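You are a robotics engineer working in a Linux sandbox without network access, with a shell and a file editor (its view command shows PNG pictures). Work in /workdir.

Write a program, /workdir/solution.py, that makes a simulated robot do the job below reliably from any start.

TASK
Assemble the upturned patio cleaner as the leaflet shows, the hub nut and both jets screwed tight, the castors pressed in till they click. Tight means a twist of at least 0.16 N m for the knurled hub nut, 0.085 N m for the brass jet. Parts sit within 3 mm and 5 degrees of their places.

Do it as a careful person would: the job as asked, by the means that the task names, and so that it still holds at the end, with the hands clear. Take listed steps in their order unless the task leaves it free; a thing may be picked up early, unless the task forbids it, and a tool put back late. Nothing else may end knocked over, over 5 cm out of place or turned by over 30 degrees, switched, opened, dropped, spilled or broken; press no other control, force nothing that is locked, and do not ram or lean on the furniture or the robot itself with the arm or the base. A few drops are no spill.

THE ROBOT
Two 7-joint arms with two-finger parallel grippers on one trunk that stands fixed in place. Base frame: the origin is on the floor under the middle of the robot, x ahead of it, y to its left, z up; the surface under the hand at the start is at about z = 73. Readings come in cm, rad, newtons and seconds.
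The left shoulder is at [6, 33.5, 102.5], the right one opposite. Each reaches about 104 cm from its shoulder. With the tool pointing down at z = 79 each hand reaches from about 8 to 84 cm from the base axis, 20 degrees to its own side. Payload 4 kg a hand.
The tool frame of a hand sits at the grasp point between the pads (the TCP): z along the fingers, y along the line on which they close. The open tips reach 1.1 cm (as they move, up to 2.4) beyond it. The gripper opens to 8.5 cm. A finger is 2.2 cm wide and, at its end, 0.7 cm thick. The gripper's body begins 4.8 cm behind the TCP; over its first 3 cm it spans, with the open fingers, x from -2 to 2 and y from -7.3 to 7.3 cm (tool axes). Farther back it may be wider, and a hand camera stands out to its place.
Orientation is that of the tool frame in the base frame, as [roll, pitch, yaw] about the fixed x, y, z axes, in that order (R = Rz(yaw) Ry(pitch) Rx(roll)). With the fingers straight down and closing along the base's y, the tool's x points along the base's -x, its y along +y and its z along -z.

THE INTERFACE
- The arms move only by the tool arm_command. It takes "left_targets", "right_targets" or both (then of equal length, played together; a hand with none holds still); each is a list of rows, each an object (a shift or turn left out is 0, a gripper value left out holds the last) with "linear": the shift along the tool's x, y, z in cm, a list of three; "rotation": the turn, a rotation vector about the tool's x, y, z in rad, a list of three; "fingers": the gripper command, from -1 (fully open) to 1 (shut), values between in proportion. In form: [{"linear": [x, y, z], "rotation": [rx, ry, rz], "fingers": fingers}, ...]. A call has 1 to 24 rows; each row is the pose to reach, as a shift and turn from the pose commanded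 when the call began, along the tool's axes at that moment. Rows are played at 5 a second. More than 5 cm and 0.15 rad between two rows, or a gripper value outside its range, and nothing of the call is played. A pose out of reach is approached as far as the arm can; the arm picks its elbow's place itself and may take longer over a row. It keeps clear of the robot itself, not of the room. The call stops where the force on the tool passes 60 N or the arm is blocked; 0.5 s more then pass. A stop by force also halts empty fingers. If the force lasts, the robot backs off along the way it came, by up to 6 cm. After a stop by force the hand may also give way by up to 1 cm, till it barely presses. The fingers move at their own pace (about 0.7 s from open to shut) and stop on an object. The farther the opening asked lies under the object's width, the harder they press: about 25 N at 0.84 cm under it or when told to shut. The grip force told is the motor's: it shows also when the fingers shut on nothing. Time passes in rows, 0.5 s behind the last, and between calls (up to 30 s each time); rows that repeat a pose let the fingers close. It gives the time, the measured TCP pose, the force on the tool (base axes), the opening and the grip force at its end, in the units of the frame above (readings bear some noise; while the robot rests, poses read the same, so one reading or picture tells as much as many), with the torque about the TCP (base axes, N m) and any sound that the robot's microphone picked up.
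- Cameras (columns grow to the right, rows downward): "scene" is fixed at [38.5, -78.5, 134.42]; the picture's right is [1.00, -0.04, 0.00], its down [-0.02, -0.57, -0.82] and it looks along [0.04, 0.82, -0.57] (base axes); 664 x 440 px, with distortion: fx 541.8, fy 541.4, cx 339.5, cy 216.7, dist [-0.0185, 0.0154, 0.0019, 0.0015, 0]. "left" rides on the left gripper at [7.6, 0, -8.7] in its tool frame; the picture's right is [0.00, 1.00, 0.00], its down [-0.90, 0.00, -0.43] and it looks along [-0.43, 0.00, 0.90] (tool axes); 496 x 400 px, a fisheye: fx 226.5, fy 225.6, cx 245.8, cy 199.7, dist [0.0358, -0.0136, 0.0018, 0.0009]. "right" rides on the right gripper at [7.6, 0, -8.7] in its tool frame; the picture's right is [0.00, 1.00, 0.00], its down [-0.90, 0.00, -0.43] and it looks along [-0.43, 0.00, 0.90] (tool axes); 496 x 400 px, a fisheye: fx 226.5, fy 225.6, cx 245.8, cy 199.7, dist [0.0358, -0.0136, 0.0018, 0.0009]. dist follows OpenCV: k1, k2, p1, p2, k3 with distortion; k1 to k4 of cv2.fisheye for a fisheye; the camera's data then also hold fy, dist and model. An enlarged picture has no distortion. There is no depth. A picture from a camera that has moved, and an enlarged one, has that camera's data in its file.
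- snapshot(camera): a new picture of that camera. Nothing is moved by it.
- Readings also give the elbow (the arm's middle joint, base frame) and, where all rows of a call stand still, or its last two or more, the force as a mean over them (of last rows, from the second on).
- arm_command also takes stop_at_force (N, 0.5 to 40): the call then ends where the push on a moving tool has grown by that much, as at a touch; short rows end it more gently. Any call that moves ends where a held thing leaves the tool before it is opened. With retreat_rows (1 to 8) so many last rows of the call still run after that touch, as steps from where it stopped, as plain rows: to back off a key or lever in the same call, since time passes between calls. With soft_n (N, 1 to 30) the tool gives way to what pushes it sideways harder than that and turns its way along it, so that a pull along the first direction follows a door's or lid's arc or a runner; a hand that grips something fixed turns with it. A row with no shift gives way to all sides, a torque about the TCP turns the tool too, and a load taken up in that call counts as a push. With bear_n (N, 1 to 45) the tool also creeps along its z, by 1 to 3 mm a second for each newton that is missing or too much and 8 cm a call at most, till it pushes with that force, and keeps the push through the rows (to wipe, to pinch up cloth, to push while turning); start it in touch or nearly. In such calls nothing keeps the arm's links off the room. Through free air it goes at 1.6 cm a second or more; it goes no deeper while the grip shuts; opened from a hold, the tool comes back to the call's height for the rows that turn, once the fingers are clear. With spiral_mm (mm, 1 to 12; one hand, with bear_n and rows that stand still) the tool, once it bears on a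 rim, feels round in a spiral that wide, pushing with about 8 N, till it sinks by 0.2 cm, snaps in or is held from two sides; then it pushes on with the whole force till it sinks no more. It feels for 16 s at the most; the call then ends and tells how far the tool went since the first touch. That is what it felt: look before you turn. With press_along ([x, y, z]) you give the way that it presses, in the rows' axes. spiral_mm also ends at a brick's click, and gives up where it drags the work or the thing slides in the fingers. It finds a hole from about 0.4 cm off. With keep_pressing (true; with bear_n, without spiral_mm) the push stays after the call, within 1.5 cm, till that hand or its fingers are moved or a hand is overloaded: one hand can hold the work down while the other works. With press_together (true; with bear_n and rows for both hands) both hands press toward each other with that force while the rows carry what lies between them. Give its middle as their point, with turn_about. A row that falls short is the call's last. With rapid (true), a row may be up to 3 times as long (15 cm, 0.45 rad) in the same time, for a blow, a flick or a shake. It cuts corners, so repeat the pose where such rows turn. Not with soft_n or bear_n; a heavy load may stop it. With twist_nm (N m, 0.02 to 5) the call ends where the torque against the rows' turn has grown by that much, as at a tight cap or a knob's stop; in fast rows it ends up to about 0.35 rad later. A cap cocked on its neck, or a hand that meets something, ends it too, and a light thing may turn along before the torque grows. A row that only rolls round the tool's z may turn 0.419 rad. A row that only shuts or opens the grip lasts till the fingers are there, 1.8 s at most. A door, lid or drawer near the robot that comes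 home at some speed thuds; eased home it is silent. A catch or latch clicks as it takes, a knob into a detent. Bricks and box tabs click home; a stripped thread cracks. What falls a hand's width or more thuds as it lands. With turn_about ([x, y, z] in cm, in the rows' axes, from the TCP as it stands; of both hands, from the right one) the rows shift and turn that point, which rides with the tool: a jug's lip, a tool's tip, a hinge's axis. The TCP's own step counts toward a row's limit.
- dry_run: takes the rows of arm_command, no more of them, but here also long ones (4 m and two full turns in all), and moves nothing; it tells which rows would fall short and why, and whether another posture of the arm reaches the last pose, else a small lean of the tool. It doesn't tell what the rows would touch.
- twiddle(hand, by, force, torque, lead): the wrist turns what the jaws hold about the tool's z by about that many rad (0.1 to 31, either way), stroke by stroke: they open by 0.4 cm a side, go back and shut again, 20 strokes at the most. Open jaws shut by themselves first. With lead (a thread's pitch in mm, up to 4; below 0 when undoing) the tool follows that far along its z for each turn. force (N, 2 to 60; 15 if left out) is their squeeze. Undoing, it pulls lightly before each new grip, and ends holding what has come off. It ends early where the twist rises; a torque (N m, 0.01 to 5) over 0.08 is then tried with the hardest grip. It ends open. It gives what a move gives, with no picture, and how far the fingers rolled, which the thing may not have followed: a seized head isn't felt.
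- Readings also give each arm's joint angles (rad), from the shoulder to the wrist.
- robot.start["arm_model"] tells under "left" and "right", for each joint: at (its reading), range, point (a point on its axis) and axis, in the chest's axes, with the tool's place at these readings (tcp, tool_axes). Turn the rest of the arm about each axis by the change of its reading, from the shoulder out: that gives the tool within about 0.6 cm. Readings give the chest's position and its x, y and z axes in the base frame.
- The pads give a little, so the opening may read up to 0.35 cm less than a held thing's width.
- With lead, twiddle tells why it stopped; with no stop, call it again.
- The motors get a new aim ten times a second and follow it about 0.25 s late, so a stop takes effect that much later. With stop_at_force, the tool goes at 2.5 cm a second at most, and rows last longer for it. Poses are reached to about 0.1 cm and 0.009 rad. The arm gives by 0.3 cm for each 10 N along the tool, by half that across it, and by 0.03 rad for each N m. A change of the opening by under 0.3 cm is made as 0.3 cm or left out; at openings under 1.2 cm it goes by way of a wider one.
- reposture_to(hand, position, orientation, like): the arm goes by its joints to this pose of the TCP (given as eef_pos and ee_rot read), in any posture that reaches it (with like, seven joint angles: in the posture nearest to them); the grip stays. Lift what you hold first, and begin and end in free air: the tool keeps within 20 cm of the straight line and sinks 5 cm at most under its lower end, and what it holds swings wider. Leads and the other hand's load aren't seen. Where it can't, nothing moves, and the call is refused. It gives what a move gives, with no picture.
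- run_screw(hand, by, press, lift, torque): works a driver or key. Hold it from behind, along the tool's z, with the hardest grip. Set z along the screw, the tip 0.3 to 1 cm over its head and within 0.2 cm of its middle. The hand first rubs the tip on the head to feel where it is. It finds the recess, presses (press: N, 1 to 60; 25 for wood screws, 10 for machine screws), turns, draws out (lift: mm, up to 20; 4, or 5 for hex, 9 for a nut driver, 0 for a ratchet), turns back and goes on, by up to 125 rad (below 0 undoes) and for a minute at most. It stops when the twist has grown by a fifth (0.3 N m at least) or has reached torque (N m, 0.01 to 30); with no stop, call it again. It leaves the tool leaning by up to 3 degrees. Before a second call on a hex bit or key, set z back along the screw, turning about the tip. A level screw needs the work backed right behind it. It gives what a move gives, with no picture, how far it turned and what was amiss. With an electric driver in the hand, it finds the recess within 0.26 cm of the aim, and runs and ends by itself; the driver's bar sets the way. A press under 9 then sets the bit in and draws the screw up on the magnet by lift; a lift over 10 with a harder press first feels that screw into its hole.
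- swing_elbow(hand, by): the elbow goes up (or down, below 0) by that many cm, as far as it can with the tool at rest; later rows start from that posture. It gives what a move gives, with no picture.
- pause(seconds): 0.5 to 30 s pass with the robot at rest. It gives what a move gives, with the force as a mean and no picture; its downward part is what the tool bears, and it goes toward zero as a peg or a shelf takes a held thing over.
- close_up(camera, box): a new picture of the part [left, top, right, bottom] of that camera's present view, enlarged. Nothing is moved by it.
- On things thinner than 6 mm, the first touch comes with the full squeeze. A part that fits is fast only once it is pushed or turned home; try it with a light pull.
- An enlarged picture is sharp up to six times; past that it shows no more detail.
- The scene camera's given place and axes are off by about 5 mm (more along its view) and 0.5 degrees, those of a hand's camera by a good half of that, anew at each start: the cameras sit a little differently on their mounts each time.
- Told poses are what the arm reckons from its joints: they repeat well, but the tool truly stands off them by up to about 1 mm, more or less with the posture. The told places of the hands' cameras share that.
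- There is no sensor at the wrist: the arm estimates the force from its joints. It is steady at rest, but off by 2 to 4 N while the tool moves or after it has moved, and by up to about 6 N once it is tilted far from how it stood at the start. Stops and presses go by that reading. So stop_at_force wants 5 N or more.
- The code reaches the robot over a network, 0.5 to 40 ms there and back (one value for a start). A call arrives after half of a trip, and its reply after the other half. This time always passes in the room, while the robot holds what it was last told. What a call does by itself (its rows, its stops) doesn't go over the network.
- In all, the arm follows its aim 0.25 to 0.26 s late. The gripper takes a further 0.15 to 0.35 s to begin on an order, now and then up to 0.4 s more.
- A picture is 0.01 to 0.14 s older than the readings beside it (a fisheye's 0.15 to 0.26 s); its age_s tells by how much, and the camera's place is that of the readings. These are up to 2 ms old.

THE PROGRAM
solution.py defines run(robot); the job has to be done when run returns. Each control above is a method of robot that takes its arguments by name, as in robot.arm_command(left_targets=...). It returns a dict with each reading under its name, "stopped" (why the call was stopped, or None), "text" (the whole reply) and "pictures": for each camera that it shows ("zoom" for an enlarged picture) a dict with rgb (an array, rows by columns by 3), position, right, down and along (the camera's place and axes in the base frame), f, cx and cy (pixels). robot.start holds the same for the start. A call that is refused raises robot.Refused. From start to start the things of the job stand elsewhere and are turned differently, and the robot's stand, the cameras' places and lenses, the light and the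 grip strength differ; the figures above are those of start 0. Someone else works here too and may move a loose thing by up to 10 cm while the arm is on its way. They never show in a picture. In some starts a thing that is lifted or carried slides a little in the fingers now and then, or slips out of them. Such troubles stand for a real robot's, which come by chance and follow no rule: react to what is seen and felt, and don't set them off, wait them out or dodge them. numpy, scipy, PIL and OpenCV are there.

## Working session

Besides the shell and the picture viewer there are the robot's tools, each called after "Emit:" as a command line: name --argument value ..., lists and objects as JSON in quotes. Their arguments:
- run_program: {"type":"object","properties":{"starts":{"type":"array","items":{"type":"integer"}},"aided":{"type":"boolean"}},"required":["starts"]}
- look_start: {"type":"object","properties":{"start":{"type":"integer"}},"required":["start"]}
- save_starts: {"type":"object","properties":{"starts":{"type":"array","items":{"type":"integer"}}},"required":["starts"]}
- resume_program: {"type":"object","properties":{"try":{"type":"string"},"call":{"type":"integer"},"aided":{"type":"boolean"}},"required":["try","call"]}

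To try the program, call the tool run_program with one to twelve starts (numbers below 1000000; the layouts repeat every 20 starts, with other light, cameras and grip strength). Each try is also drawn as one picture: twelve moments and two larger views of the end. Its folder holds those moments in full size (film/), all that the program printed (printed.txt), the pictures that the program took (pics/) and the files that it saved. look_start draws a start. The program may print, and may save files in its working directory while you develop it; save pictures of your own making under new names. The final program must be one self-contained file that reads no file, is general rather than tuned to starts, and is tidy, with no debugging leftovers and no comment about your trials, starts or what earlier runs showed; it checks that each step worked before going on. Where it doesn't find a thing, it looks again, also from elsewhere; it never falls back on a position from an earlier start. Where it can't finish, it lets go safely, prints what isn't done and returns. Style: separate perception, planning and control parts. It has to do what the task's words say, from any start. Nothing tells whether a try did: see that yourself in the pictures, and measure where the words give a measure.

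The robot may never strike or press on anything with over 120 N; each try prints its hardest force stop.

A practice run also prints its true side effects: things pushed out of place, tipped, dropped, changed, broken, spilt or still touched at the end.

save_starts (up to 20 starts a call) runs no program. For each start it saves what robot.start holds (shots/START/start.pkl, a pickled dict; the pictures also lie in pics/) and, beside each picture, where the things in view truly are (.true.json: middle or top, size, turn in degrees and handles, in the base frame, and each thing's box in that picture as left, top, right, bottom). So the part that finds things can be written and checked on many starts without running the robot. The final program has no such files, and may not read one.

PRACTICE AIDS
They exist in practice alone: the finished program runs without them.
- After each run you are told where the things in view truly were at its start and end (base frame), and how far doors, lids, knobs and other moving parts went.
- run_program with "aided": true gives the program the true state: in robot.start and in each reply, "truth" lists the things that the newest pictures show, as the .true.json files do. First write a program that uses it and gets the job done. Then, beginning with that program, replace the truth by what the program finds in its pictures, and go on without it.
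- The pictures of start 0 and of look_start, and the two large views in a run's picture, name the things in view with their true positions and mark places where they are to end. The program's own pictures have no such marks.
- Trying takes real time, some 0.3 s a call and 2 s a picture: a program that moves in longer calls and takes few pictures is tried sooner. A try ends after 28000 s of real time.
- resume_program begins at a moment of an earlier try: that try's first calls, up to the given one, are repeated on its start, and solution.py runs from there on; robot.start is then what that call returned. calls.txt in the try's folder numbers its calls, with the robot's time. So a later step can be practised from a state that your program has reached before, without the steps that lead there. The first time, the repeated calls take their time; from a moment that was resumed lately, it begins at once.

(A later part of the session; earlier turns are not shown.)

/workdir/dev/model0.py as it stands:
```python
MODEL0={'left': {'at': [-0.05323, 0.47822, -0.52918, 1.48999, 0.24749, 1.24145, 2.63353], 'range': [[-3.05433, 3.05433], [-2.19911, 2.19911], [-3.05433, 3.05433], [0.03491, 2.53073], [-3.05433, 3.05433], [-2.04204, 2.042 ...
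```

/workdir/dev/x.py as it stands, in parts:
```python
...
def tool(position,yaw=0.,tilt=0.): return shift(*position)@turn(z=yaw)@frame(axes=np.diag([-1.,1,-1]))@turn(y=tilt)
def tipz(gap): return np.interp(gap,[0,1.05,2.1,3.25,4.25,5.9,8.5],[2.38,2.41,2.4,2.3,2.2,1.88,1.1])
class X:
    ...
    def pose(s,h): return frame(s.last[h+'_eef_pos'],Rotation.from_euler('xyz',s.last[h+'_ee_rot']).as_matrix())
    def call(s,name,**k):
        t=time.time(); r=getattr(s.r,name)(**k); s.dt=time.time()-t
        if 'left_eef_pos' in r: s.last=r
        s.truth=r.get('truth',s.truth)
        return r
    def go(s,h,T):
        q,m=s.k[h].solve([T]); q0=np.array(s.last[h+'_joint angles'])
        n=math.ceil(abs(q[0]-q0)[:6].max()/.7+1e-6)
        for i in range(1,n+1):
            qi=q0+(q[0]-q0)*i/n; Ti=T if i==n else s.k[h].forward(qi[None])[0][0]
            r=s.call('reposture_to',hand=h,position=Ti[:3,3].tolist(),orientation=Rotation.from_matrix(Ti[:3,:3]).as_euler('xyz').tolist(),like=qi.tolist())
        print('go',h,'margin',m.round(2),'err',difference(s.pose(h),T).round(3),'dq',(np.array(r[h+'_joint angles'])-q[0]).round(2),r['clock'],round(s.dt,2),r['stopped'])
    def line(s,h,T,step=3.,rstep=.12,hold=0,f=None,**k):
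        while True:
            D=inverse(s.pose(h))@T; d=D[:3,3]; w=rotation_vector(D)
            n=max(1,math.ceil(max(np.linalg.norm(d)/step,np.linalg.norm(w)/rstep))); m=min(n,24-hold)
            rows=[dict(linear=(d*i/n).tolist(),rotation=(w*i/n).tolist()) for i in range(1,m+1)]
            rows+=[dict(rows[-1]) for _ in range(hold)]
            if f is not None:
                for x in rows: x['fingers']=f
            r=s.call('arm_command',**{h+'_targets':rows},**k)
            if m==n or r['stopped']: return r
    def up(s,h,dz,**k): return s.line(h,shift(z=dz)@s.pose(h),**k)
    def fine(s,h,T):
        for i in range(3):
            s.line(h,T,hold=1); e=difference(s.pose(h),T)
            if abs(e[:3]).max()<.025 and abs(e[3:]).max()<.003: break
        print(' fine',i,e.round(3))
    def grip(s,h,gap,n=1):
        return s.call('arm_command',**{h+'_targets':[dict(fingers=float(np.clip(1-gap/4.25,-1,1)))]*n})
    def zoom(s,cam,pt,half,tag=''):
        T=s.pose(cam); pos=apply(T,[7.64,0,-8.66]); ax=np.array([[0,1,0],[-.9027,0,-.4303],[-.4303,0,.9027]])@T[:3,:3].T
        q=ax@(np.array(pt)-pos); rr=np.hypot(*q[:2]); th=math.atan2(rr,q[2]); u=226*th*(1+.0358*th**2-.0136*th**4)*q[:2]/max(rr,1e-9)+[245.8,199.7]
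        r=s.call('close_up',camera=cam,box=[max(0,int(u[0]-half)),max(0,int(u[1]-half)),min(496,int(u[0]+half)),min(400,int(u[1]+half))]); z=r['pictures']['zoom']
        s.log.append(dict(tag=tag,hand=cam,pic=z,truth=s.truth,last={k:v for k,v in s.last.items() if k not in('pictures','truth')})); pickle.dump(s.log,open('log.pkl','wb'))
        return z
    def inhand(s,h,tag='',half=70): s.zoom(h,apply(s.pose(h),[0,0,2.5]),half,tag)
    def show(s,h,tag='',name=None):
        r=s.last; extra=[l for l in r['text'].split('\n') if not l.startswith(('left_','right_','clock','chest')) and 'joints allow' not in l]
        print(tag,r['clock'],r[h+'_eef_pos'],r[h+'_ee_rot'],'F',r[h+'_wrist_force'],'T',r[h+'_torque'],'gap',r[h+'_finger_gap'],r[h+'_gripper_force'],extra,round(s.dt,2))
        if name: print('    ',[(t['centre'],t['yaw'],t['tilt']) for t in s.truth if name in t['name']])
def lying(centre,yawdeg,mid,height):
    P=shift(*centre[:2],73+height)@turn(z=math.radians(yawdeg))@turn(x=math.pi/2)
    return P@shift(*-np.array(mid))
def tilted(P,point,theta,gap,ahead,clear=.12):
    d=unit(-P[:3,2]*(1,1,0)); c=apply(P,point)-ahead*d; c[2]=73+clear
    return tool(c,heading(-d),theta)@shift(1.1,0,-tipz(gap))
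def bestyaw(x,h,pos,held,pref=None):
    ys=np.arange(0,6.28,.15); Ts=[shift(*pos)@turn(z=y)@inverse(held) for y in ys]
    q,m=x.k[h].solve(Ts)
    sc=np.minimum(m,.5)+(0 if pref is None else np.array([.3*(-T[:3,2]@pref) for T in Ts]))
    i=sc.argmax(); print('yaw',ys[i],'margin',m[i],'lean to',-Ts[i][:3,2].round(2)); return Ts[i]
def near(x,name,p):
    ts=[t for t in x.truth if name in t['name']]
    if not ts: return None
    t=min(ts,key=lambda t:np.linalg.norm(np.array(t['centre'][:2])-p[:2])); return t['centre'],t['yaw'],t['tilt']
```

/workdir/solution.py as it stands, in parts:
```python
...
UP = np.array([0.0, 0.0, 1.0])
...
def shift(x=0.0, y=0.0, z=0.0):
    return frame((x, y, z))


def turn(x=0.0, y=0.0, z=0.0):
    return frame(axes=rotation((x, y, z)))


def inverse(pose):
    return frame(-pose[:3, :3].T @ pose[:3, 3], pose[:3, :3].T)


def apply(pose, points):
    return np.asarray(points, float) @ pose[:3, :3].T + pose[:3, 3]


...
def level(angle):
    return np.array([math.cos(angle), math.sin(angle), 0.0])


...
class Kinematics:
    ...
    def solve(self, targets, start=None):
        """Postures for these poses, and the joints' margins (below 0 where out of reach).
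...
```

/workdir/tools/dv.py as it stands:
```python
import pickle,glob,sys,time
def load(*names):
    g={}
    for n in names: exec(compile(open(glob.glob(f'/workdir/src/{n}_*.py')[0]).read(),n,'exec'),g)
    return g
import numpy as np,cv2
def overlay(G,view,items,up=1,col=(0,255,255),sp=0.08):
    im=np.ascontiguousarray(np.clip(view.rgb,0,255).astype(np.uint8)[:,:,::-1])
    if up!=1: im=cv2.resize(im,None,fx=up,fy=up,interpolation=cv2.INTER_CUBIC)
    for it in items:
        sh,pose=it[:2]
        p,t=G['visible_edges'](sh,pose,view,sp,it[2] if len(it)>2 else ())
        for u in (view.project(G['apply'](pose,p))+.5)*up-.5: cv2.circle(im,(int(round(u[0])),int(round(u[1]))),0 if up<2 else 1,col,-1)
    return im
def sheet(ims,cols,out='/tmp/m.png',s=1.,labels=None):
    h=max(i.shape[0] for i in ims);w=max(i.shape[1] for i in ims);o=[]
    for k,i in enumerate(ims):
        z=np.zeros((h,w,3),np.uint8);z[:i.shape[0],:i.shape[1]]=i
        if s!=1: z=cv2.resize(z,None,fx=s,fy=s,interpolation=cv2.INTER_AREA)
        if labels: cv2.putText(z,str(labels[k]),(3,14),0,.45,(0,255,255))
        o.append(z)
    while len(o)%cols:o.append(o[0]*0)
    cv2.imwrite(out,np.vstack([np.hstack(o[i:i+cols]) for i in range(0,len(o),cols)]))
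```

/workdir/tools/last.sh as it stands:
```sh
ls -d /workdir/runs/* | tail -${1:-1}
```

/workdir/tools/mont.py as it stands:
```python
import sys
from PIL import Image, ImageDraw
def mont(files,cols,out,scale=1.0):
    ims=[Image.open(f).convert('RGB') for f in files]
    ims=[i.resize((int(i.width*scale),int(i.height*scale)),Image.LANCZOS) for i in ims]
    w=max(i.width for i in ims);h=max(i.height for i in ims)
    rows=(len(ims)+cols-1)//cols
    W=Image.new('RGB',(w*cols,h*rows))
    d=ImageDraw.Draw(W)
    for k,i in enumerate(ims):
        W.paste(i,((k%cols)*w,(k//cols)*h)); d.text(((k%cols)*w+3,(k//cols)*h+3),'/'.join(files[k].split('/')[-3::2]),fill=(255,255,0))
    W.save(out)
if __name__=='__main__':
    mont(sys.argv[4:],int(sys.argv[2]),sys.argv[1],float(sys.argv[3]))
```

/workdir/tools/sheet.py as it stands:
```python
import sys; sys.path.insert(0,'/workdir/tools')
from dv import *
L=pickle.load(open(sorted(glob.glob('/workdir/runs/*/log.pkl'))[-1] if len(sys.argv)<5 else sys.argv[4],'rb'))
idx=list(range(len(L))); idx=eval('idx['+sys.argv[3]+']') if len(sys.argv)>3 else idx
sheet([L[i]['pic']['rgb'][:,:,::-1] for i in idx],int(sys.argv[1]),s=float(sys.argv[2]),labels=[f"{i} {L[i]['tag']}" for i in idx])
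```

Emit:
resume_program --try "009_start0" --call 146 --aided true

```text
start 0: the program ran to its end; ended at 515 s after 37 calls; force stops 0; side effects: none; picture: runs/011_start0/film.png
truly, at the start (base frame, cm): patio cleaner deck middle [41.2, 3.1, 75.9], turned 98.0 degrees; ball bearing middle [60.4, 9.0, 73.6], turned 40.0 degrees; seal collar middle [34.2, 20.8, 73.4], turned 63.0 degrees; spray bar middle [47.0, 21.3, 73.6], turned -2.0 degrees; knurled hub nut middle [38.1, 27.3, 73.7], turned -142.0 degrees; castor middle [30.7, -19.6, 74.0], turned -117.0 degrees; castor middle [62.2, -30.5, 74.0], turned 167.0 degrees; castor middle [59.3, -17.4, 74.1], turned 159.0 degrees; castor middle [42.2, -26.0, 74.0], turned 144.0 degrees; brass jet middle [60.4, -10.6, 73.8], turned 171.0 degrees; brass jet middle [60.0, -2.6, 73.8], turned 112.0 degrees; grease tin middle [53.5, 32.3, 73.8], turned -75.0 degrees; cup seal middle [49.8, -33.8, 73.4], turned -90.0 degrees; hollow dowel middle [56.5, -34.0, 73.6], turned -90.0 degrees; cup seal middle [42.9, -34.1, 73.4], turned -90.0 degrees; brown mailer right inner wall middle [38.7, 33.7, 73.1], turned to -0.0 degrees (shut 90.0, open 0.0)
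truly, at the end (base frame, cm): patio cleaner deck middle [41.2, 3.1, 75.9], turned 98.0 degrees; ball bearing middle [41.2, 3.1, 74.8], turned 40.0 degrees; seal collar middle [41.2, 3.1, 75.9], turned 63.0 degrees; spray bar middle [41.2, 3.1, 76.9], turned 97.0 degrees; knurled hub nut middle [41.2, 3.1, 78.3], turned -139.0 degrees; castor middle [30.7, -19.6, 74.0], turned -117.0 degrees; castor middle [62.2, -30.5, 74.0], turned 167.0 degrees; castor middle [59.3, -17.4, 74.1], turned 159.0 degrees; castor middle [32.5, -7.7, 76.9], turned 133.0 degrees; brass jet middle [40.3, 10.9, 77.7], turned -14.0 degrees; brass jet middle [60.0, -2.6, 73.8], turned 112.0 degrees; seal retainer middle [36.5, -40.2, 73.5], turned -90.0 degrees; seal retainer middle [43.1, -40.7, 73.5], turned -90.0 degrees; cup seal middle [36.8, -33.6, 73.4], turned -90.0 degrees; alloy pump head middle [36.0, -57.0, 75.5], turned -90.0 degrees; cup seal middle [42.9, -34.1, 73.4], turned -90.0 degrees
truly, parts that move: brown mailer right inner wall turns from 90 (shut) to 0 (open) degrees: -0 at the start, -0 to -0 on the way, -0 at the end
75.9], 98.0, 0) ([41.3, 3.2, 76.9], 97.0, 2)
yaw 5.55 margin 0.5911593275514877 lean to [-0.43 -0.48  0.76]
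go left margin [0.45] err [ 0.009 -0.013  0.045 -0.     0.001  0.002] dq [ 0.   -0.    0.01 -0.   -0.01 -0.    0.01] 493.1 0.75 None
 fine 2 [-0.001 -0.013  0.045  0.001  0.003  0.004]
over 496.5 [31.32, -8.64, 82.08] [3.138, 0.7, -2.302] F [0.6, -1.3, -0.7] T [-0.02, 0.02, 0.47] gap 3.04 25.2 [] 0.44
       ([32.4, -7.7, 79.3], 131.0, 2) ([41.3, 3.2, 75.9], 98.0, 0) ([41.3, 3.2, 76.9], 97.0, 2)
down 498.4 [31.32, -8.58, 81.46] [-3.136, 0.707, -2.306] F [1.7, -1.2, 2.1] T [-0.03, 0.12, 0.56] gap 3.04 24.7 ["stopped in row 6 (left hand): the force on the tool changed by as much as was asked; the commanded pose now lies on the row's line, as far along as the tool got"] 0.54
       ([32.4, -7.6, 78.7], 131.0, 0) ([41.3, 3.2, 75.9], 98.0, 0) ([41.3, 3.2, 76.9], 97.0, 2)
depth -0.024736800348250654
bear6 500.9 [31.28, -8.63, 81.47] [-3.131, 0.705, -2.3] F [1.0, 0.9, 5.2] T [-0.12, 0.1, 0.47] gap 3.04 24.8 [] 0.44
       ([32.4, -7.7, 78.7], 131.0, 1) ([41.3, 3.2, 75.9], 98.0, 0) ([41.3, 3.2, 76.9], 97.0, 2)
depth -0.03473680034825577
bear10 503.5 [31.31, -8.64, 79.82] [-3.133, 0.705, -2.299] F [0.3, 2.7, 6.4] T [-0.04, -0.07, 0.59] gap 3.04 24.2 [] 0.45
       ([32.4, -7.6, 77.1], 132.0, 1) ([41.3, 3.2, 75.9], 98.0, 0) ([41.3, 3.1, 76.9], 97.0, 2)
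depth 1.61526319965175
bear14 506.1 [31.32, -8.62, 79.77] [-3.131, 0.71, -2.295] F [-0.8, 4.5, 12.1] T [-0.01, -0.12, 0.61] gap 3.04 24.9 [] 0.46
       ([32.4, -7.6, 77.0], 132.0, 1) ([41.3, 3.2, 75.9], 98.0, 0) ([41.3, 3.1, 76.9], 97.0, 2)
depth 1.665263199651747
bear18 508.7 [31.3, -8.63, 79.64] [-3.131, 0.714, -2.295] F [-1.5, 4.9, 16.6] T [0.08, -0.21, 0.54] gap 3.04 24.6 ['heard: snap'] 0.44
       ([32.5, -7.6, 76.9], 133.0, 0) ([41.2, 3.1, 75.9], 98.0, 0) ([41.3, 3.1, 76.9], 97.0, 2)
depth 1.7952631996517425
bear22 511.3 [31.3, -8.64, 79.62] [-3.131, 0.718, -2.295] F [-2.2, 6.3, 21.7] T [0.14, -0.2, 0.5] gap 3.04 24.6 [] 0.44
       ([32.5, -7.7, 76.9], 133.0, 0) ([41.2, 3.1, 75.9], 98.0, 0) ([41.2, 3.1, 76.9], 97.0, 2)
depth 1.8152631996517385
open 512.9 [31.3, -8.64, 79.62] [-3.131, 0.718, -2.295] F [1.2, 0.1, 0.5] T [-0.19, -0.03, 0.46] gap 4.19 0.1 [] 0.37
       ([32.5, -7.7, 76.9], 133.0, 0) ([41.2, 3.1, 75.9], 98.0, 0) ([41.2, 3.1, 76.9], 97.0, 2)
away 515.0 [29.56, -10.59, 87.66] [-3.133, 0.703, -2.298] F [0.7, -0.7, -0.2] T [-0.08, -0.1, 0.45] gap 4.19 0.1 [] 0.39
([32.5, -7.7, 76.9], 133.0, 0)
```

```bash
cd /workdir && cut -c1-300 $(sh tools/last.sh)/printed.txt | head -24; python3 tools/sheet.py 6 .5
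```

```text
go left margin [0.99] err [ 0.036 -0.041  0.002  0.001 -0.001 -0.002] dq [ 0.01 -0.    0.02 -0.   -0.01  0.01  0.01] 477.5 0.49 None
 fine 2 [-0.024  0.019 -0.038  0.001 -0.    -0.   ]
 fine 2 [ 0.016  0.049 -0.028  0.001  0.    -0.003]
at 484.9 [43.64, -23.71, 75.43] [3.14, -0.869, -2.201] F [-0.9, -1.3, -1.1] T [0.1, 0.07, 0.01] gap 4.59 0.0 [] 0.43
       ([42.2, -26.0, 74.0], 144.0, 92) ([41.3, 3.2, 75.9], 98.0, 0) ([41.3, 3.2, 76.9], 97.0, 2)
shut 486.7 [43.64, -23.7, 75.42] [3.14, -0.869, -2.201] F [-0.9, -1.2, -1.0] T [0.09, 0.06, 0.03] gap 3.07 24.4 [] 0.35
       ([42.2, -26.1, 74.0], 144.0, 92) ([41.3, 3.2, 75.9], 98.0, 0) ([41.3, 3.2, 76.9], 97.0, 2)
lifted 488.1 [43.69, -23.69, 87.34] [3.14, -0.868, -2.199] F [-0.4, -0.1, -2.5] T [0.0, 0.1, -0.22] gap 3.07 24.2 [] 0.35
       ([42.2, -26.1, 85.9], 144.0, 92) ([41.3, 3.2, 75.9], 98.0, 0) ([41.3, 3.2, 76.9], 97.0, 2)
yaw 5.55 margin 0.5911593275514877 lean to [-0.43 -0.48  0.76]
go left margin [0.45] err [ 0.009 -0.013  0.045 -0.     0.001  0.002] dq [ 0.   -0.    0.01 -0.   -0.01 -0.    0.01] 493.1 0.75 None
 fine 2 [-0.001 -0.013  0.045  0.001  0.003  0.004]
over 496.5 [31.32, -8.64, 82.08] [3.138, 0.7, -2.302] F [0.6, -1.3, -0.7] T [-0.02, 0.02, 0.47] gap 3.04 25.2 [] 0.44
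       ([32.4, -7.7, 79.3], 131.0, 2) ([41.3, 3.2, 75.9], 98.0, 0) ([41.3, 3.2, 76.9], 97.0, 2)
down 498.4 [31.32, -8.58, 81.46] [-3.136, 0.707, -2.306] F [1.7, -1.2, 2.1] T [-0.03, 0.12, 0.56] gap 3.04 24.7 ["stopped in row 6 (left hand): the force on the tool changed by as much as was asked; the commanded pose now lies on the row's line, as far along as the tool got"] 0.54
       ([32.4, -7.6, 78.7], 131.0, 0) ([41.3, 3.2, 75.9], 98.0, 0) ([41.3, 3.2, 76.9], 97.0, 2)
depth -0.024736800348250654
bear6 500.9 [31.28, -8.63, 81.47] [-3.131, 0.705, -2.3] F [1.0, 0.9, 5.2] T [-0.12, 0.1, 0.47] gap 3.04 24.8 [] 0.44
       ([32.4, -7.7, 78.7], 131.0, 1) ([41.3, 3.2, 75.9], 98.0, 0) ([41.3, 3.2, 76.9], 97.0, 2)
depth -0.03473680034825577
bear10 503.5 [31.31, -8.64, 79.82] [-3.133, 0.705, -2.299] F [0.3, 2.7, 6.4] T [-0.04, -0.07, 0.59] gap 3.04 24.2 [] 0.45
       ([32.4, -7.6, 77.1], 132.0, 1) ([41.3, 3.2, 75.9], 98.0, 0) ([41.3, 3.1, 76.9], 97.0, 2)
depth 1.61526319965175
bear14 506.1 [31.32, -8.62, 79.77] [-3.131, 0.71, -2.295] F [-0.8, 4.5, 12.1] T [-0.01, -0.12, 0.61] gap 3.04 24.9 [] 0.46
```

View /tmp/m.png

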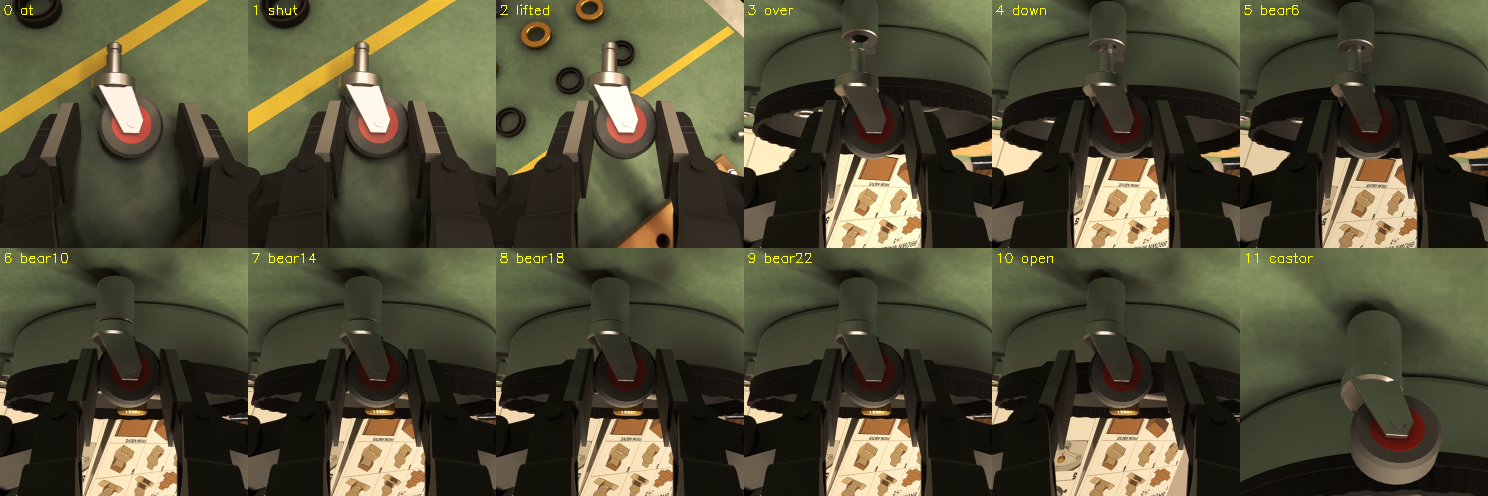

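```bash
cd /workdir && ls runs/002_start0/pics runs/003_start0/pics | grep png | head -40; python3 tools/mont.py /tmp/m.png 5 .5 $(ls runs/002_start0/pics/*.png | head -15)
```

```text
000_left.png
000_right.png
000_scene.png
001_zoom.png
002_zoom.png
003_zoom.png
004_zoom.png
005_zoom.png
006_zoom.png
007_zoom.png
008_zoom.png
009_zoom.png
010_zoom.png
011_zoom.png
012_zoom.png
013_zoom.png
014_zoom.png
000_left.png
000_right.png
000_scene.png
005_zoom.png
006_zoom.png
009_zoom.png
011_zoom.png
014_zoom.png
016_zoom.png
017_zoom.png
021_zoom.png
023_zoom.png
025_zoom.png
029_zoom.png
031_zoom.png
033_zoom.png
035_zoom.png
038_zoom.png
040_zoom.png
042_zoom.png
044_zoom.png
```

View /tmp/m.png

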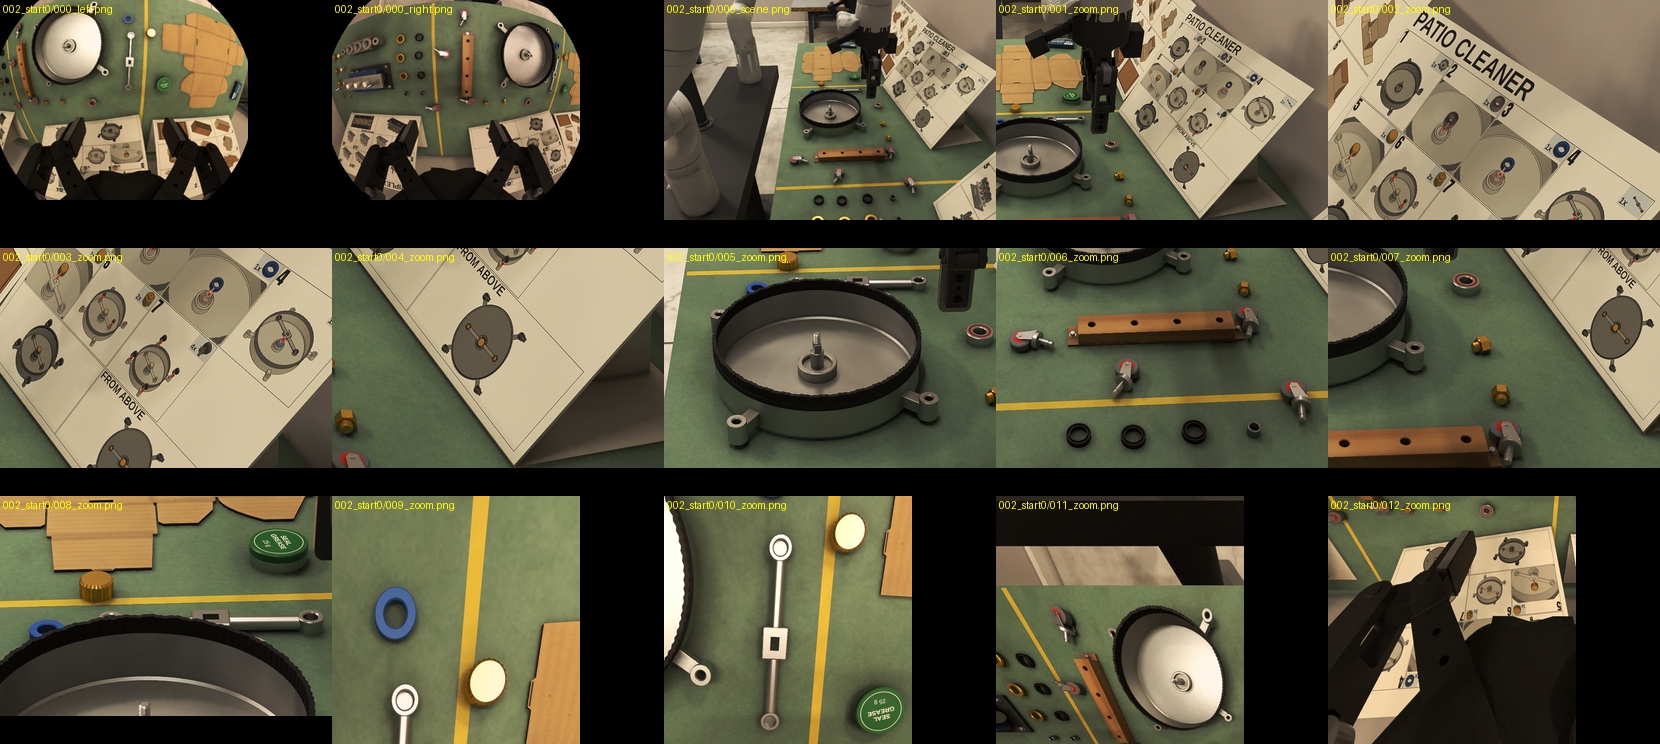

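```bash
cd /workdir && python3 - <<'EOF'
import cv2,numpy as np
a=cv2.imread('runs/002_start0/pics/004_zoom.png'); b=cv2.imread('runs/002_start0/pics/003_zoom.png')
a=cv2.resize(a[60:320,180:420],None,fx=3,fy=3,interpolation=cv2.INTER_CUBIC); b=cv2.resize(b[120:380,200:440],None,fx=3,fy=3,interpolation=cv2.INTER_CUBIC)
cv2.imwrite('/tmp/m.png',np.hstack([a,b]))
EOF
```

```text
(no output)
```

View /tmp/m.png

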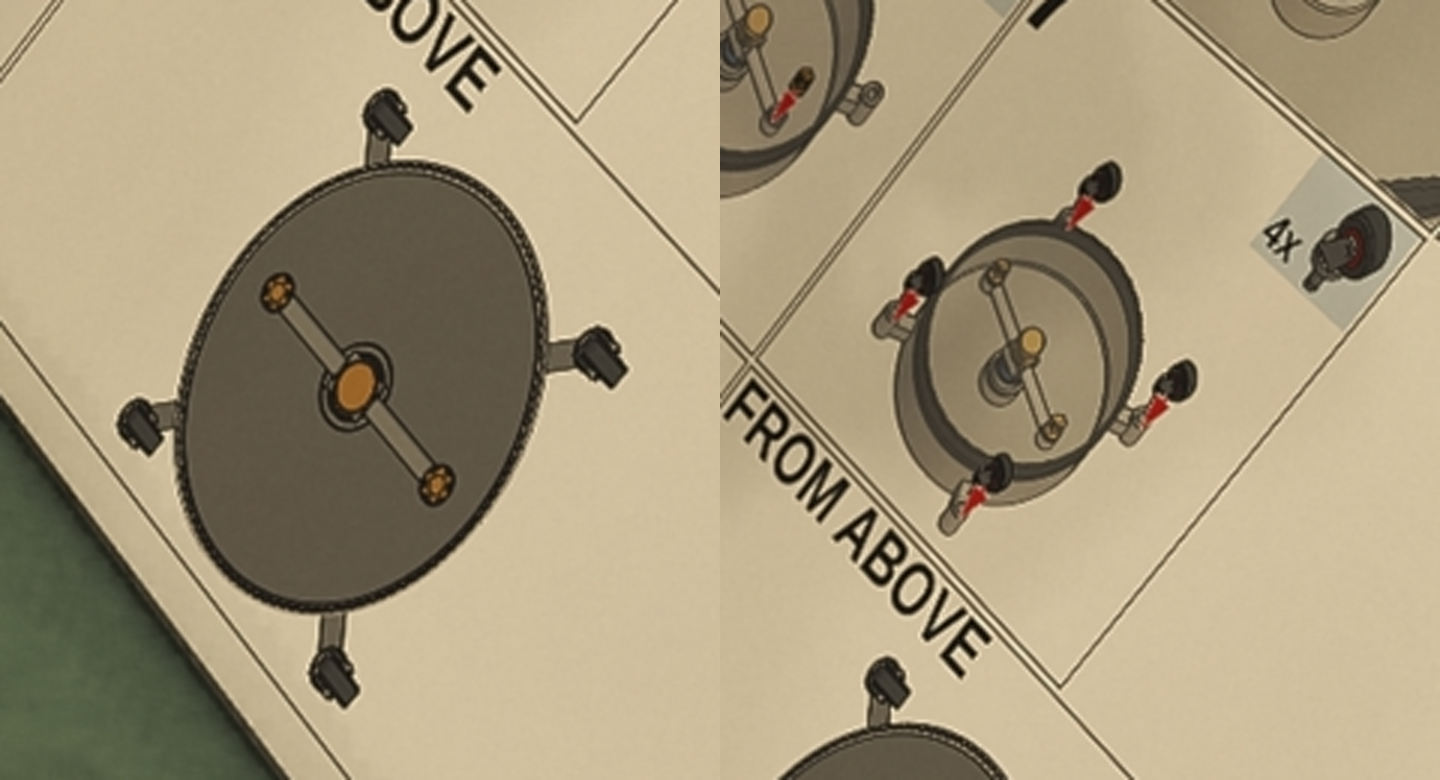

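```bash
cd /workdir && cat > /tmp/e.py <<'EOF'
def run(robot):
    x=X(robot,MODEL0); h='left'; D=np.array([41.22,3.12,73]); name='castor'
    def rep(tag,name,p):
        x.inhand(h,tag,90); x.show(h,tag); print('      ',near(x,name,np.array(p)),near(x,'deck',D))
    # seated castor: does it swivel?
    a=math.radians(233.1); B=D+14*level(a)+[0,0,2.9]; w=math.radians(133)
    V=tool(B+.75*level(w)+[0,0,2.27-.7+tipz(3)],w+math.pi/2)
    x.go(h,shift(z=8)@V); x.grip(h,4.6); x.fine(h,V); x.grip(h,0); rep('held',name,B)
    ax=apply(inverse(x.pose(h)),B).tolist()
    x.call('arm_command',left_targets=[dict(rotation=[0,0,.04*i]) for i in range(1,13)],turn_about=ax,twist_nm=.3); rep('turned',name,B)
    x.grip(h,4.6); x.up(h,8); rep('open',name,B)
    # next castor: set, release, turn from above, press
    P=lying([30.7,-19.6],-117,[.585,0,2.885],1.0)@turn(z=math.pi); T=tilted(P,[-.75,0,4.27],.87,3.0,.2); held=inverse(T)@P
    x.go(h,shift(z=12)@T); x.grip(h,4.6); x.fine(h,shift(z=2.5)@T); x.fine(h,T); rep('at',name,P[:3,3])
    x.grip(h,0); rep('shut',name,P[:3,3]); x.up(h,12); rep('lifted',name,P[:3,3])
    a=math.radians(143.1); B=D+14*level(a)+[0,0,2.9]
    T=bestyaw(x,h,B,held,level(a))
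    x.go(h,shift(z=12)@T); x.fine(h,shift(z=.6)@T); rep('over',name,B)
    x.line(h,shift(z=-1.5)@T,step=.15,stop_at_force=6); rep('down',name,B); print('depth',T[2,3]-x.pose(h)[2,3])
    down=(x.pose(h)[:3,:3].T@-UP).tolist()
    r=x.call('arm_command',**{h+'_targets':[{}]*3},bear_n=9,spiral_mm=4,press_along=down); rep('spiral',name,B); print('depth',T[2,3]-x.pose(h)[2,3])
    x.grip(h,4.2); rep('open',name,B); x.line(h,x.pose(h)@shift(z=-4)); x.up(h,6); x.zoom(h,B,45,name); x.show(h,'away'); c=near(x,name,B); print(c)
    w=math.radians(c[1])
    V=tool(B+.75*level(w)+[0,0,2.47-.7+tipz(3)],w+math.pi/2)
    if x.k[h].solve([V])[1][0]<.6: V=V@turn(z=math.pi)
    x.go(h,shift(z=8)@V); x.grip(h,4.6); x.fine(h,V); x.grip(h,0); rep('held',name,B)
    ax=apply(inverse(x.pose(h)),B).tolist()
    x.call('arm_command',left_targets=[dict(rotation=[0,0,.04*i]) for i in range(1,13)],turn_about=ax,twist_nm=.3); rep('turned',name,B)
    for F in (12,16,20):
        r=x.call('arm_command',**{h+'_targets':[{}]*10},bear_n=F); rep('bear%d'%F,name,B)
    x.grip(h,4.6); x.up(h,8); rep('open',name,B)
EOF
cat src/a_*.py src/f_*.py dev/x.py dev/model0.py /tmp/e.py > solution.py; tail -1 runs/011_start0/calls.txt
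```

```text
183 515.1 s close_up
```

Emit:
resume_program --try "011_start0" --call 183 --aided true

```text
start 0: the program ran to its end; ended at 596 s after 59 calls; force stops 0; side effects: none; picture: runs/012_start0/film.png
truly, at the start (base frame, cm): patio cleaner deck middle [41.2, 3.1, 75.9], turned 98.0 degrees; ball bearing middle [60.4, 9.0, 73.6], turned 40.0 degrees; seal collar middle [34.2, 20.8, 73.4], turned 63.0 degrees; spray bar middle [47.0, 21.3, 73.6], turned -2.0 degrees; knurled hub nut middle [38.1, 27.3, 73.7], turned -142.0 degrees; castor middle [30.7, -19.6, 74.0], turned -117.0 degrees; castor middle [62.2, -30.5, 74.0], turned 167.0 degrees; castor middle [59.3, -17.4, 74.1], turned 159.0 degrees; castor middle [42.2, -26.0, 74.0], turned 144.0 degrees; brass jet middle [60.4, -10.6, 73.8], turned 171.0 degrees; brass jet middle [60.0, -2.6, 73.8], turned 112.0 degrees; grease tin middle [53.5, 32.3, 73.8], turned -75.0 degrees; cup seal middle [49.8, -33.8, 73.4], turned -90.0 degrees; hollow dowel middle [56.5, -34.0, 73.6], turned -90.0 degrees; cup seal middle [42.9, -34.1, 73.4], turned -90.0 degrees; brown mailer right inner wall middle [38.7, 33.7, 73.1], turned to -0.0 degrees (shut 90.0, open 0.0)
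truly, at the end (base frame, cm): patio cleaner deck middle [41.2, 3.1, 75.9], turned 98.0 degrees; ball bearing middle [41.3, 3.1, 74.8], turned 40.0 degrees; seal collar middle [41.3, 3.1, 75.9], turned 63.0 degrees; spray bar middle [41.3, 3.1, 76.9], turned 97.0 degrees; knurled hub nut middle [41.2, 3.1, 78.3], turned -139.0 degrees; castor middle [29.8, 12.0, 77.0], turned 113.0 degrees; castor middle [62.2, -30.5, 74.0], turned 167.0 degrees; castor middle [59.3, -17.4, 74.1], turned 159.0 degrees; castor middle [32.5, -7.7, 76.9], turned 133.0 degrees; brass jet middle [40.3, 10.9, 77.7], turned -14.0 degrees; brass jet middle [60.0, -2.6, 73.8], turned 112.0 degrees; seal retainer middle [36.5, -40.2, 73.5], turned -90.0 degrees; brown mailer right inner wall middle [38.7, 33.7, 73.1], turned to -0.0 degrees (shut 90.0, open 0.0); seal retainer middle [43.1, -40.7, 73.5], turned -90.0 degrees; cup seal middle [36.8, -33.6, 73.4], turned -90.0 degrees; alloy pump head middle [36.0, -57.0, 75.5], turned -90.0 degrees
truly, parts that move: brown mailer right inner wall turns from 90 (shut) to 0 (open) degrees: -0 at the start, -0 to -0 on the way, -0 at the end; brown mailer right wall top turns from 90 (shut) to 0 (open) degrees: -0 at the start, -0 to -0 on the way, -0 at the end
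3.04 25.0 [] 0.44
       ([29.6, 11.8, 79.3], 141.0, 3) ([41.2, 3.1, 75.9], 98.0, 0)
down 561.5 [28.6, 10.68, 81.62] [-3.141, 0.703, -2.152] F [-0.8, 0.4, 0.3] T [-0.22, -0.22, 0.22] gap 3.04 25.2 ["stopped in row 6 (left hand): the force on the tool changed by as much as was asked; the commanded pose now lies on the row's line, as far along as the tool got"] 0.41
       ([29.5, 11.7, 78.9], 141.0, 3) ([41.2, 3.1, 75.9], 98.0, 0)
depth -0.18473680034826145
spiral 568.0 [28.51, 10.78, 79.77] [-3.133, 0.724, -2.159] F [1.9, 0.3, 1.5] T [-0.32, 0.23, 0.39] gap 3.04 25.1 ['the left tool went since the first touch: [-0.09, 0.11, -1.86]', 'stopped in row 3 (left hand): it sank and bears again, or is held from two sides; the commanded pose is now the measured one'] 0.44
       ([29.5, 11.9, 77.0], 141.0, 1) ([41.2, 3.1, 75.9], 98.0, 0)
depth 1.665263199651747
open 569.2 [28.51, 10.78, 79.76] [-3.133, 0.724, -2.159] F [2.0, 0.7, 0.1] T [-0.38, 0.18, 0.37] gap 4.19 0.0 [] 0.38
       ([29.5, 11.9, 77.0], 141.0, 0) ([41.2, 3.1, 75.9], 98.0, 0)
away 571.3 [26.96, 8.63, 88.81] [-3.133, 0.721, -2.159] F [0.4, -0.9, 0.7] T [-0.22, -0.05, 0.29] gap 4.19 0.1 [] 0.36
([29.5, 11.9, 77.0], 141.0, 0)
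go left margin [0.37] err [-0.012 -0.038 -0.012  0.005  0.003 -0.001] dq [-0.02  0.01 -0.03 -0.    0.02  0.01 -0.02] 575.7 0.46 None
 fine 2 [ 0.078 -0.048  0.038 -0.003 -0.002  0.001]
held 581.8 [29.47, 11.99, 80.05] [-3.138, 0.0, -2.25] F [-1.0, 2.4, 1.8] T [0.2, 0.04, 0.15] gap 2.94 24.1 [] 0.46
       ([29.6, 11.8, 77.0], 141.0, 1) ([41.2, 3.1, 75.9], 98.0, 0)
turned 584.8 [29.75, 12.18, 80.05] [-3.138, 0.0, -2.733] F [-0.8, 2.8, 1.3] T [0.01, 0.0, 0.03] gap 2.94 24.9 [] 0.44
       ([29.8, 12.0, 77.0], 114.0, 1) ([41.2, 3.1, 75.9], 98.0, 0)
bear12 587.4 [29.73, 12.17, 80.01] [-3.136, 0.002, -2.733] F [-2.3, 4.4, 11.7] T [0.01, 0.0, 0.03] gap 2.94 24.4 [] 0.61
       ([29.8, 12.0, 77.0], 113.0, 1) ([41.2, 3.1, 75.9], 98.0, 0)
bear16 590.0 [29.74, 12.19, 79.96] [-3.138, 0.0, -2.735] F [-4.1, 4.7, 15.7] T [0.13, 0.09, 0.01] gap 2.94 24.7 [] 0.43
       ([29.8, 12.0, 77.0], 113.0, 0) ([41.2, 3.1, 75.9], 98.0, 0)
bear20 592.6 [29.76, 12.2, 79.63] [-3.138, 0.002, -2.735] F [-3.8, 4.7, 18.9] T [0.16, -0.1, 0.1] gap 2.94 25.3 [] 0.46
       ([29.8, 12.0, 77.0], 113.0, 0) ([41.2, 3.1, 75.9], 98.0, 0)
open 595.8 [29.76, 12.13, 86.97] [-3.135, 0.0, -2.735] F [-0.7, 2.4, -0.9] T [-0.45, -0.11, 0.02] gap 4.65 0.1 [] 0.44
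       ([29.8, 12.0, 77.0], 113.0, 0) ([41.2, 3.1, 75.9], 98.0, 0)
```

```bash
cd /workdir && cut -c1-420 $(sh tools/last.sh)/printed.txt | grep -v fine | head -32; python3 tools/sheet.py 6 .5
```

```text
go left margin [0.91] err [-0.003  0.017 -0.012  0.002 -0.001 -0.   ] dq [ 0.04 -0.01  0.06  0.   -0.04 -0.01  0.04] 523.3 1.64 None
held 527.0 [32.28, -7.54, 79.77] [-3.141, -0.002, 0.75] F [1.0, 0.2, -0.3] T [-0.12, 0.15, 0.15] gap 2.94 24.8 [] 0.43
       ([32.5, -7.7, 76.9], 133.0, 0) ([41.2, 3.1, 75.9], 98.0, 0)
turned 528.0 [32.27, -7.54, 79.77] [3.141, 0.0, 0.719] F [-0.5, -0.1, -0.1] T [0.06, 0.04, -0.11] gap 3.01 25.0 ['stopped in row 3 (left hand): the torque grew by the amount asked; the commanded pose is now the measured one'] 0.4
       ([32.5, -7.7, 76.9], 133.0, 0) ([41.2, 3.1, 75.9], 98.0, 0)
open 530.5 [32.25, -7.51, 87.81] [3.14, 0.0, 0.728] F [-1.6, 0.3, -0.3] T [-0.02, -0.36, 0.0] gap 4.65 0.0 [] 0.39
       ([32.5, -7.7, 76.9], 133.0, 0) ([41.2, 3.1, 75.9], 98.0, 0)
go left margin [0.55] err [-0.034  0.004 -0.068 -0.     0.001  0.   ] dq [-0.  0. -0.  0. -0.  0. -0.] 536.8 0.45 None
at 543.7 [28.25, -18.57, 75.47] [-3.142, -0.869, -0.477] F [0.7, -2.8, 0.3] T [0.2, -0.22, 0.44] gap 4.65 0.0 [] 0.42
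       ([30.7, -19.6, 74.0], -117.0, 92) ([41.2, 3.1, 75.9], 98.0, 0)
shut 545.1 [28.24, -18.57, 75.46] [-3.142, -0.869, -0.477] F [0.7, -3.0, 0.4] T [0.21, -0.23, 0.45] gap 3.04 24.8 [] 0.36
       ([30.7, -19.7, 74.0], -116.0, 92) ([41.2, 3.1, 75.9], 98.0, 0)
lifted 546.5 [28.27, -18.54, 87.53] [3.14, -0.867, -0.477] F [0.9, -1.8, -0.6] T [-0.06, -0.3, 0.36] gap 3.04 24.7 [] 0.37
       ([30.7, -19.6, 86.1], -116.0, 92) ([41.2, 3.1, 75.9], 98.0, 0)
yaw 5.7 margin 0.5413828133774599 lean to [-0.36 -0.54  0.76]
go left margin [0.63] err [ 0.014  0.018  0.005 -0.001 -0.003 -0.002] dq [-0. -0. -0.  0.  0.  0. -0.] 556.3 1.51 None
over 559.8 [28.66, 10.74, 82.05] [-3.141, 0.703, -2.152] F [-0.6, -1.2, -0.4] T [-0.05, -0.15, 0.27] gap 3.04 25.0 [] 0.44
       ([29.6, 11.8, 79.3], 141.0, 3) ([41.2, 3.1, 75.9], 98.0, 0)
down 561.5 [28.6, 10.68, 81.62] [-3.141, 0.703, -2.152] F [-0.8, 0.4, 0.3] T [-0.22, -0.22, 0.22] gap 3.04 25.2 ["stopped in row 6 (left hand): the force on the tool changed by as much as was asked; the commanded pose now lies on the row's line, as far along as the tool got"] 0.41
       ([29.5, 11.7, 78.9], 141.0, 3) ([41.2, 3.1, 75.9], 98.0, 0)
depth -0.18473680034826145
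spiral 568.0 [28.51, 10.78, 79.77] [-3.133, 0.724, -2.159] F [1.9, 0.3, 1.5] T [-0.32, 0.23, 0.39] gap 3.04 25.1 ['the left tool went since the first touch: [-0.09, 0.11, -1.86]', 'stopped in row 3 (left hand): it sank and bears again, or is held from two sides; the commanded pose is now the measured one'] 0.44
       ([29.5, 11.9, 77.0], 141.0, 1) ([41.2, 3.1, 75.9], 98.0, 0)
depth 1.665263199651747
open 569.2 [28.51, 10.78, 79.76] [-3.133, 0.724, -2.159] F [2.0, 0.7, 0.1] T [-0.38, 0.18, 0.37] gap 4.19 0.0 [] 0.38
       ([29.5, 11.9, 77.0], 141.0, 0) ([41.2, 3.1, 75.9], 98.0, 0)
away 571.3 [26.96, 8.63, 88.81] [-3.133, 0.721, -2.159] F [0.4, -0.9, 0.7] T [-0.22, -0.05, 0.29] gap 4.19 0.1 [] 0.36
([29.5, 11.9, 77.0], 141.0, 0)
go left margin [0.37] err [-0.012 -0.038 -0.012  0.005  0.003 -0.001] dq [-0.02  0.01 -0.03 -0.    0.02  0.01 -0.02] 575.7 0.46 None
held 581.8 [29.47, 11.99, 80.05] [-3.138, 0.0, -2.25] F [-1.0, 2.4, 1.8] T [0.2, 0.04, 0.15] gap 2.94 24.1 [] 0.46
       ([29.6, 11.8, 77.0], 141.0, 1) ([41.2, 3.1, 75.9], 98.0, 0)
turned 584.8 [29.75, 12.18, 80.05] [-3.138, 0.0, -2.733] F [-0.8, 2.8, 1.3] T [0.01, 0.0, 0.03] gap 2.94 24.9 [] 0.44
```

View /tmp/m.png

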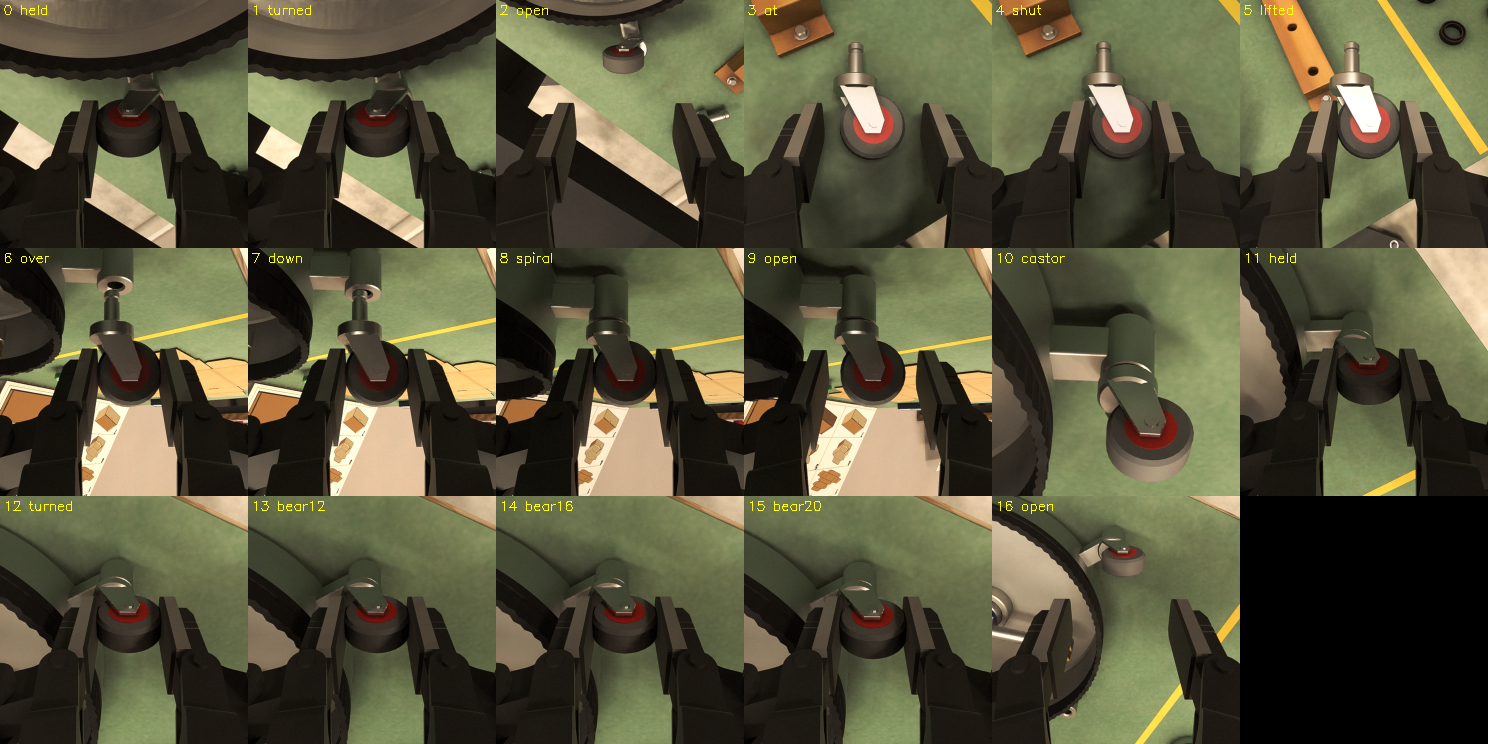

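```bash
cd /workdir && cat > /tmp/e.py <<'EOF'
def run(robot):
    x=X(robot,MODEL0); h='left'; D=np.array([41.22,3.12,73]); name='castor'
    def rep(tag,name,p):
        x.inhand(h,tag,90); x.show(h,tag); print('      ',near(x,name,np.array(p)),near(x,'deck',D))
    a=math.radians(143.1); B=D+14*level(a)+[0,0,2.9]; w=math.radians(113)
    V=tool(B+.6*level(w)+[0,0,3.97+2.38],w)
    x.grip(h,0); x.go(h,shift(z=3)@V); x.fine(h,shift(z=.5)@V); rep('over',name,B)
    x.line(h,shift(z=-1)@V,step=.15,stop_at_force=6); rep('down',name,B); print(V[2,3])
    for F in (12,15,18,21,24,27,30,34,38):
        r=x.call('arm_command',**{h+'_targets':[{}]*8},bear_n=F); rep('bear%d'%F,name,B)
    x.up(h,5,step=.3); rep('open',name,B)
EOF
cat src/a_*.py src/f_*.py dev/x.py dev/model0.py /tmp/e.py > solution.py; tail -1 runs/012_start0/calls.txt
```

```text
242 595.8 s close_up
```

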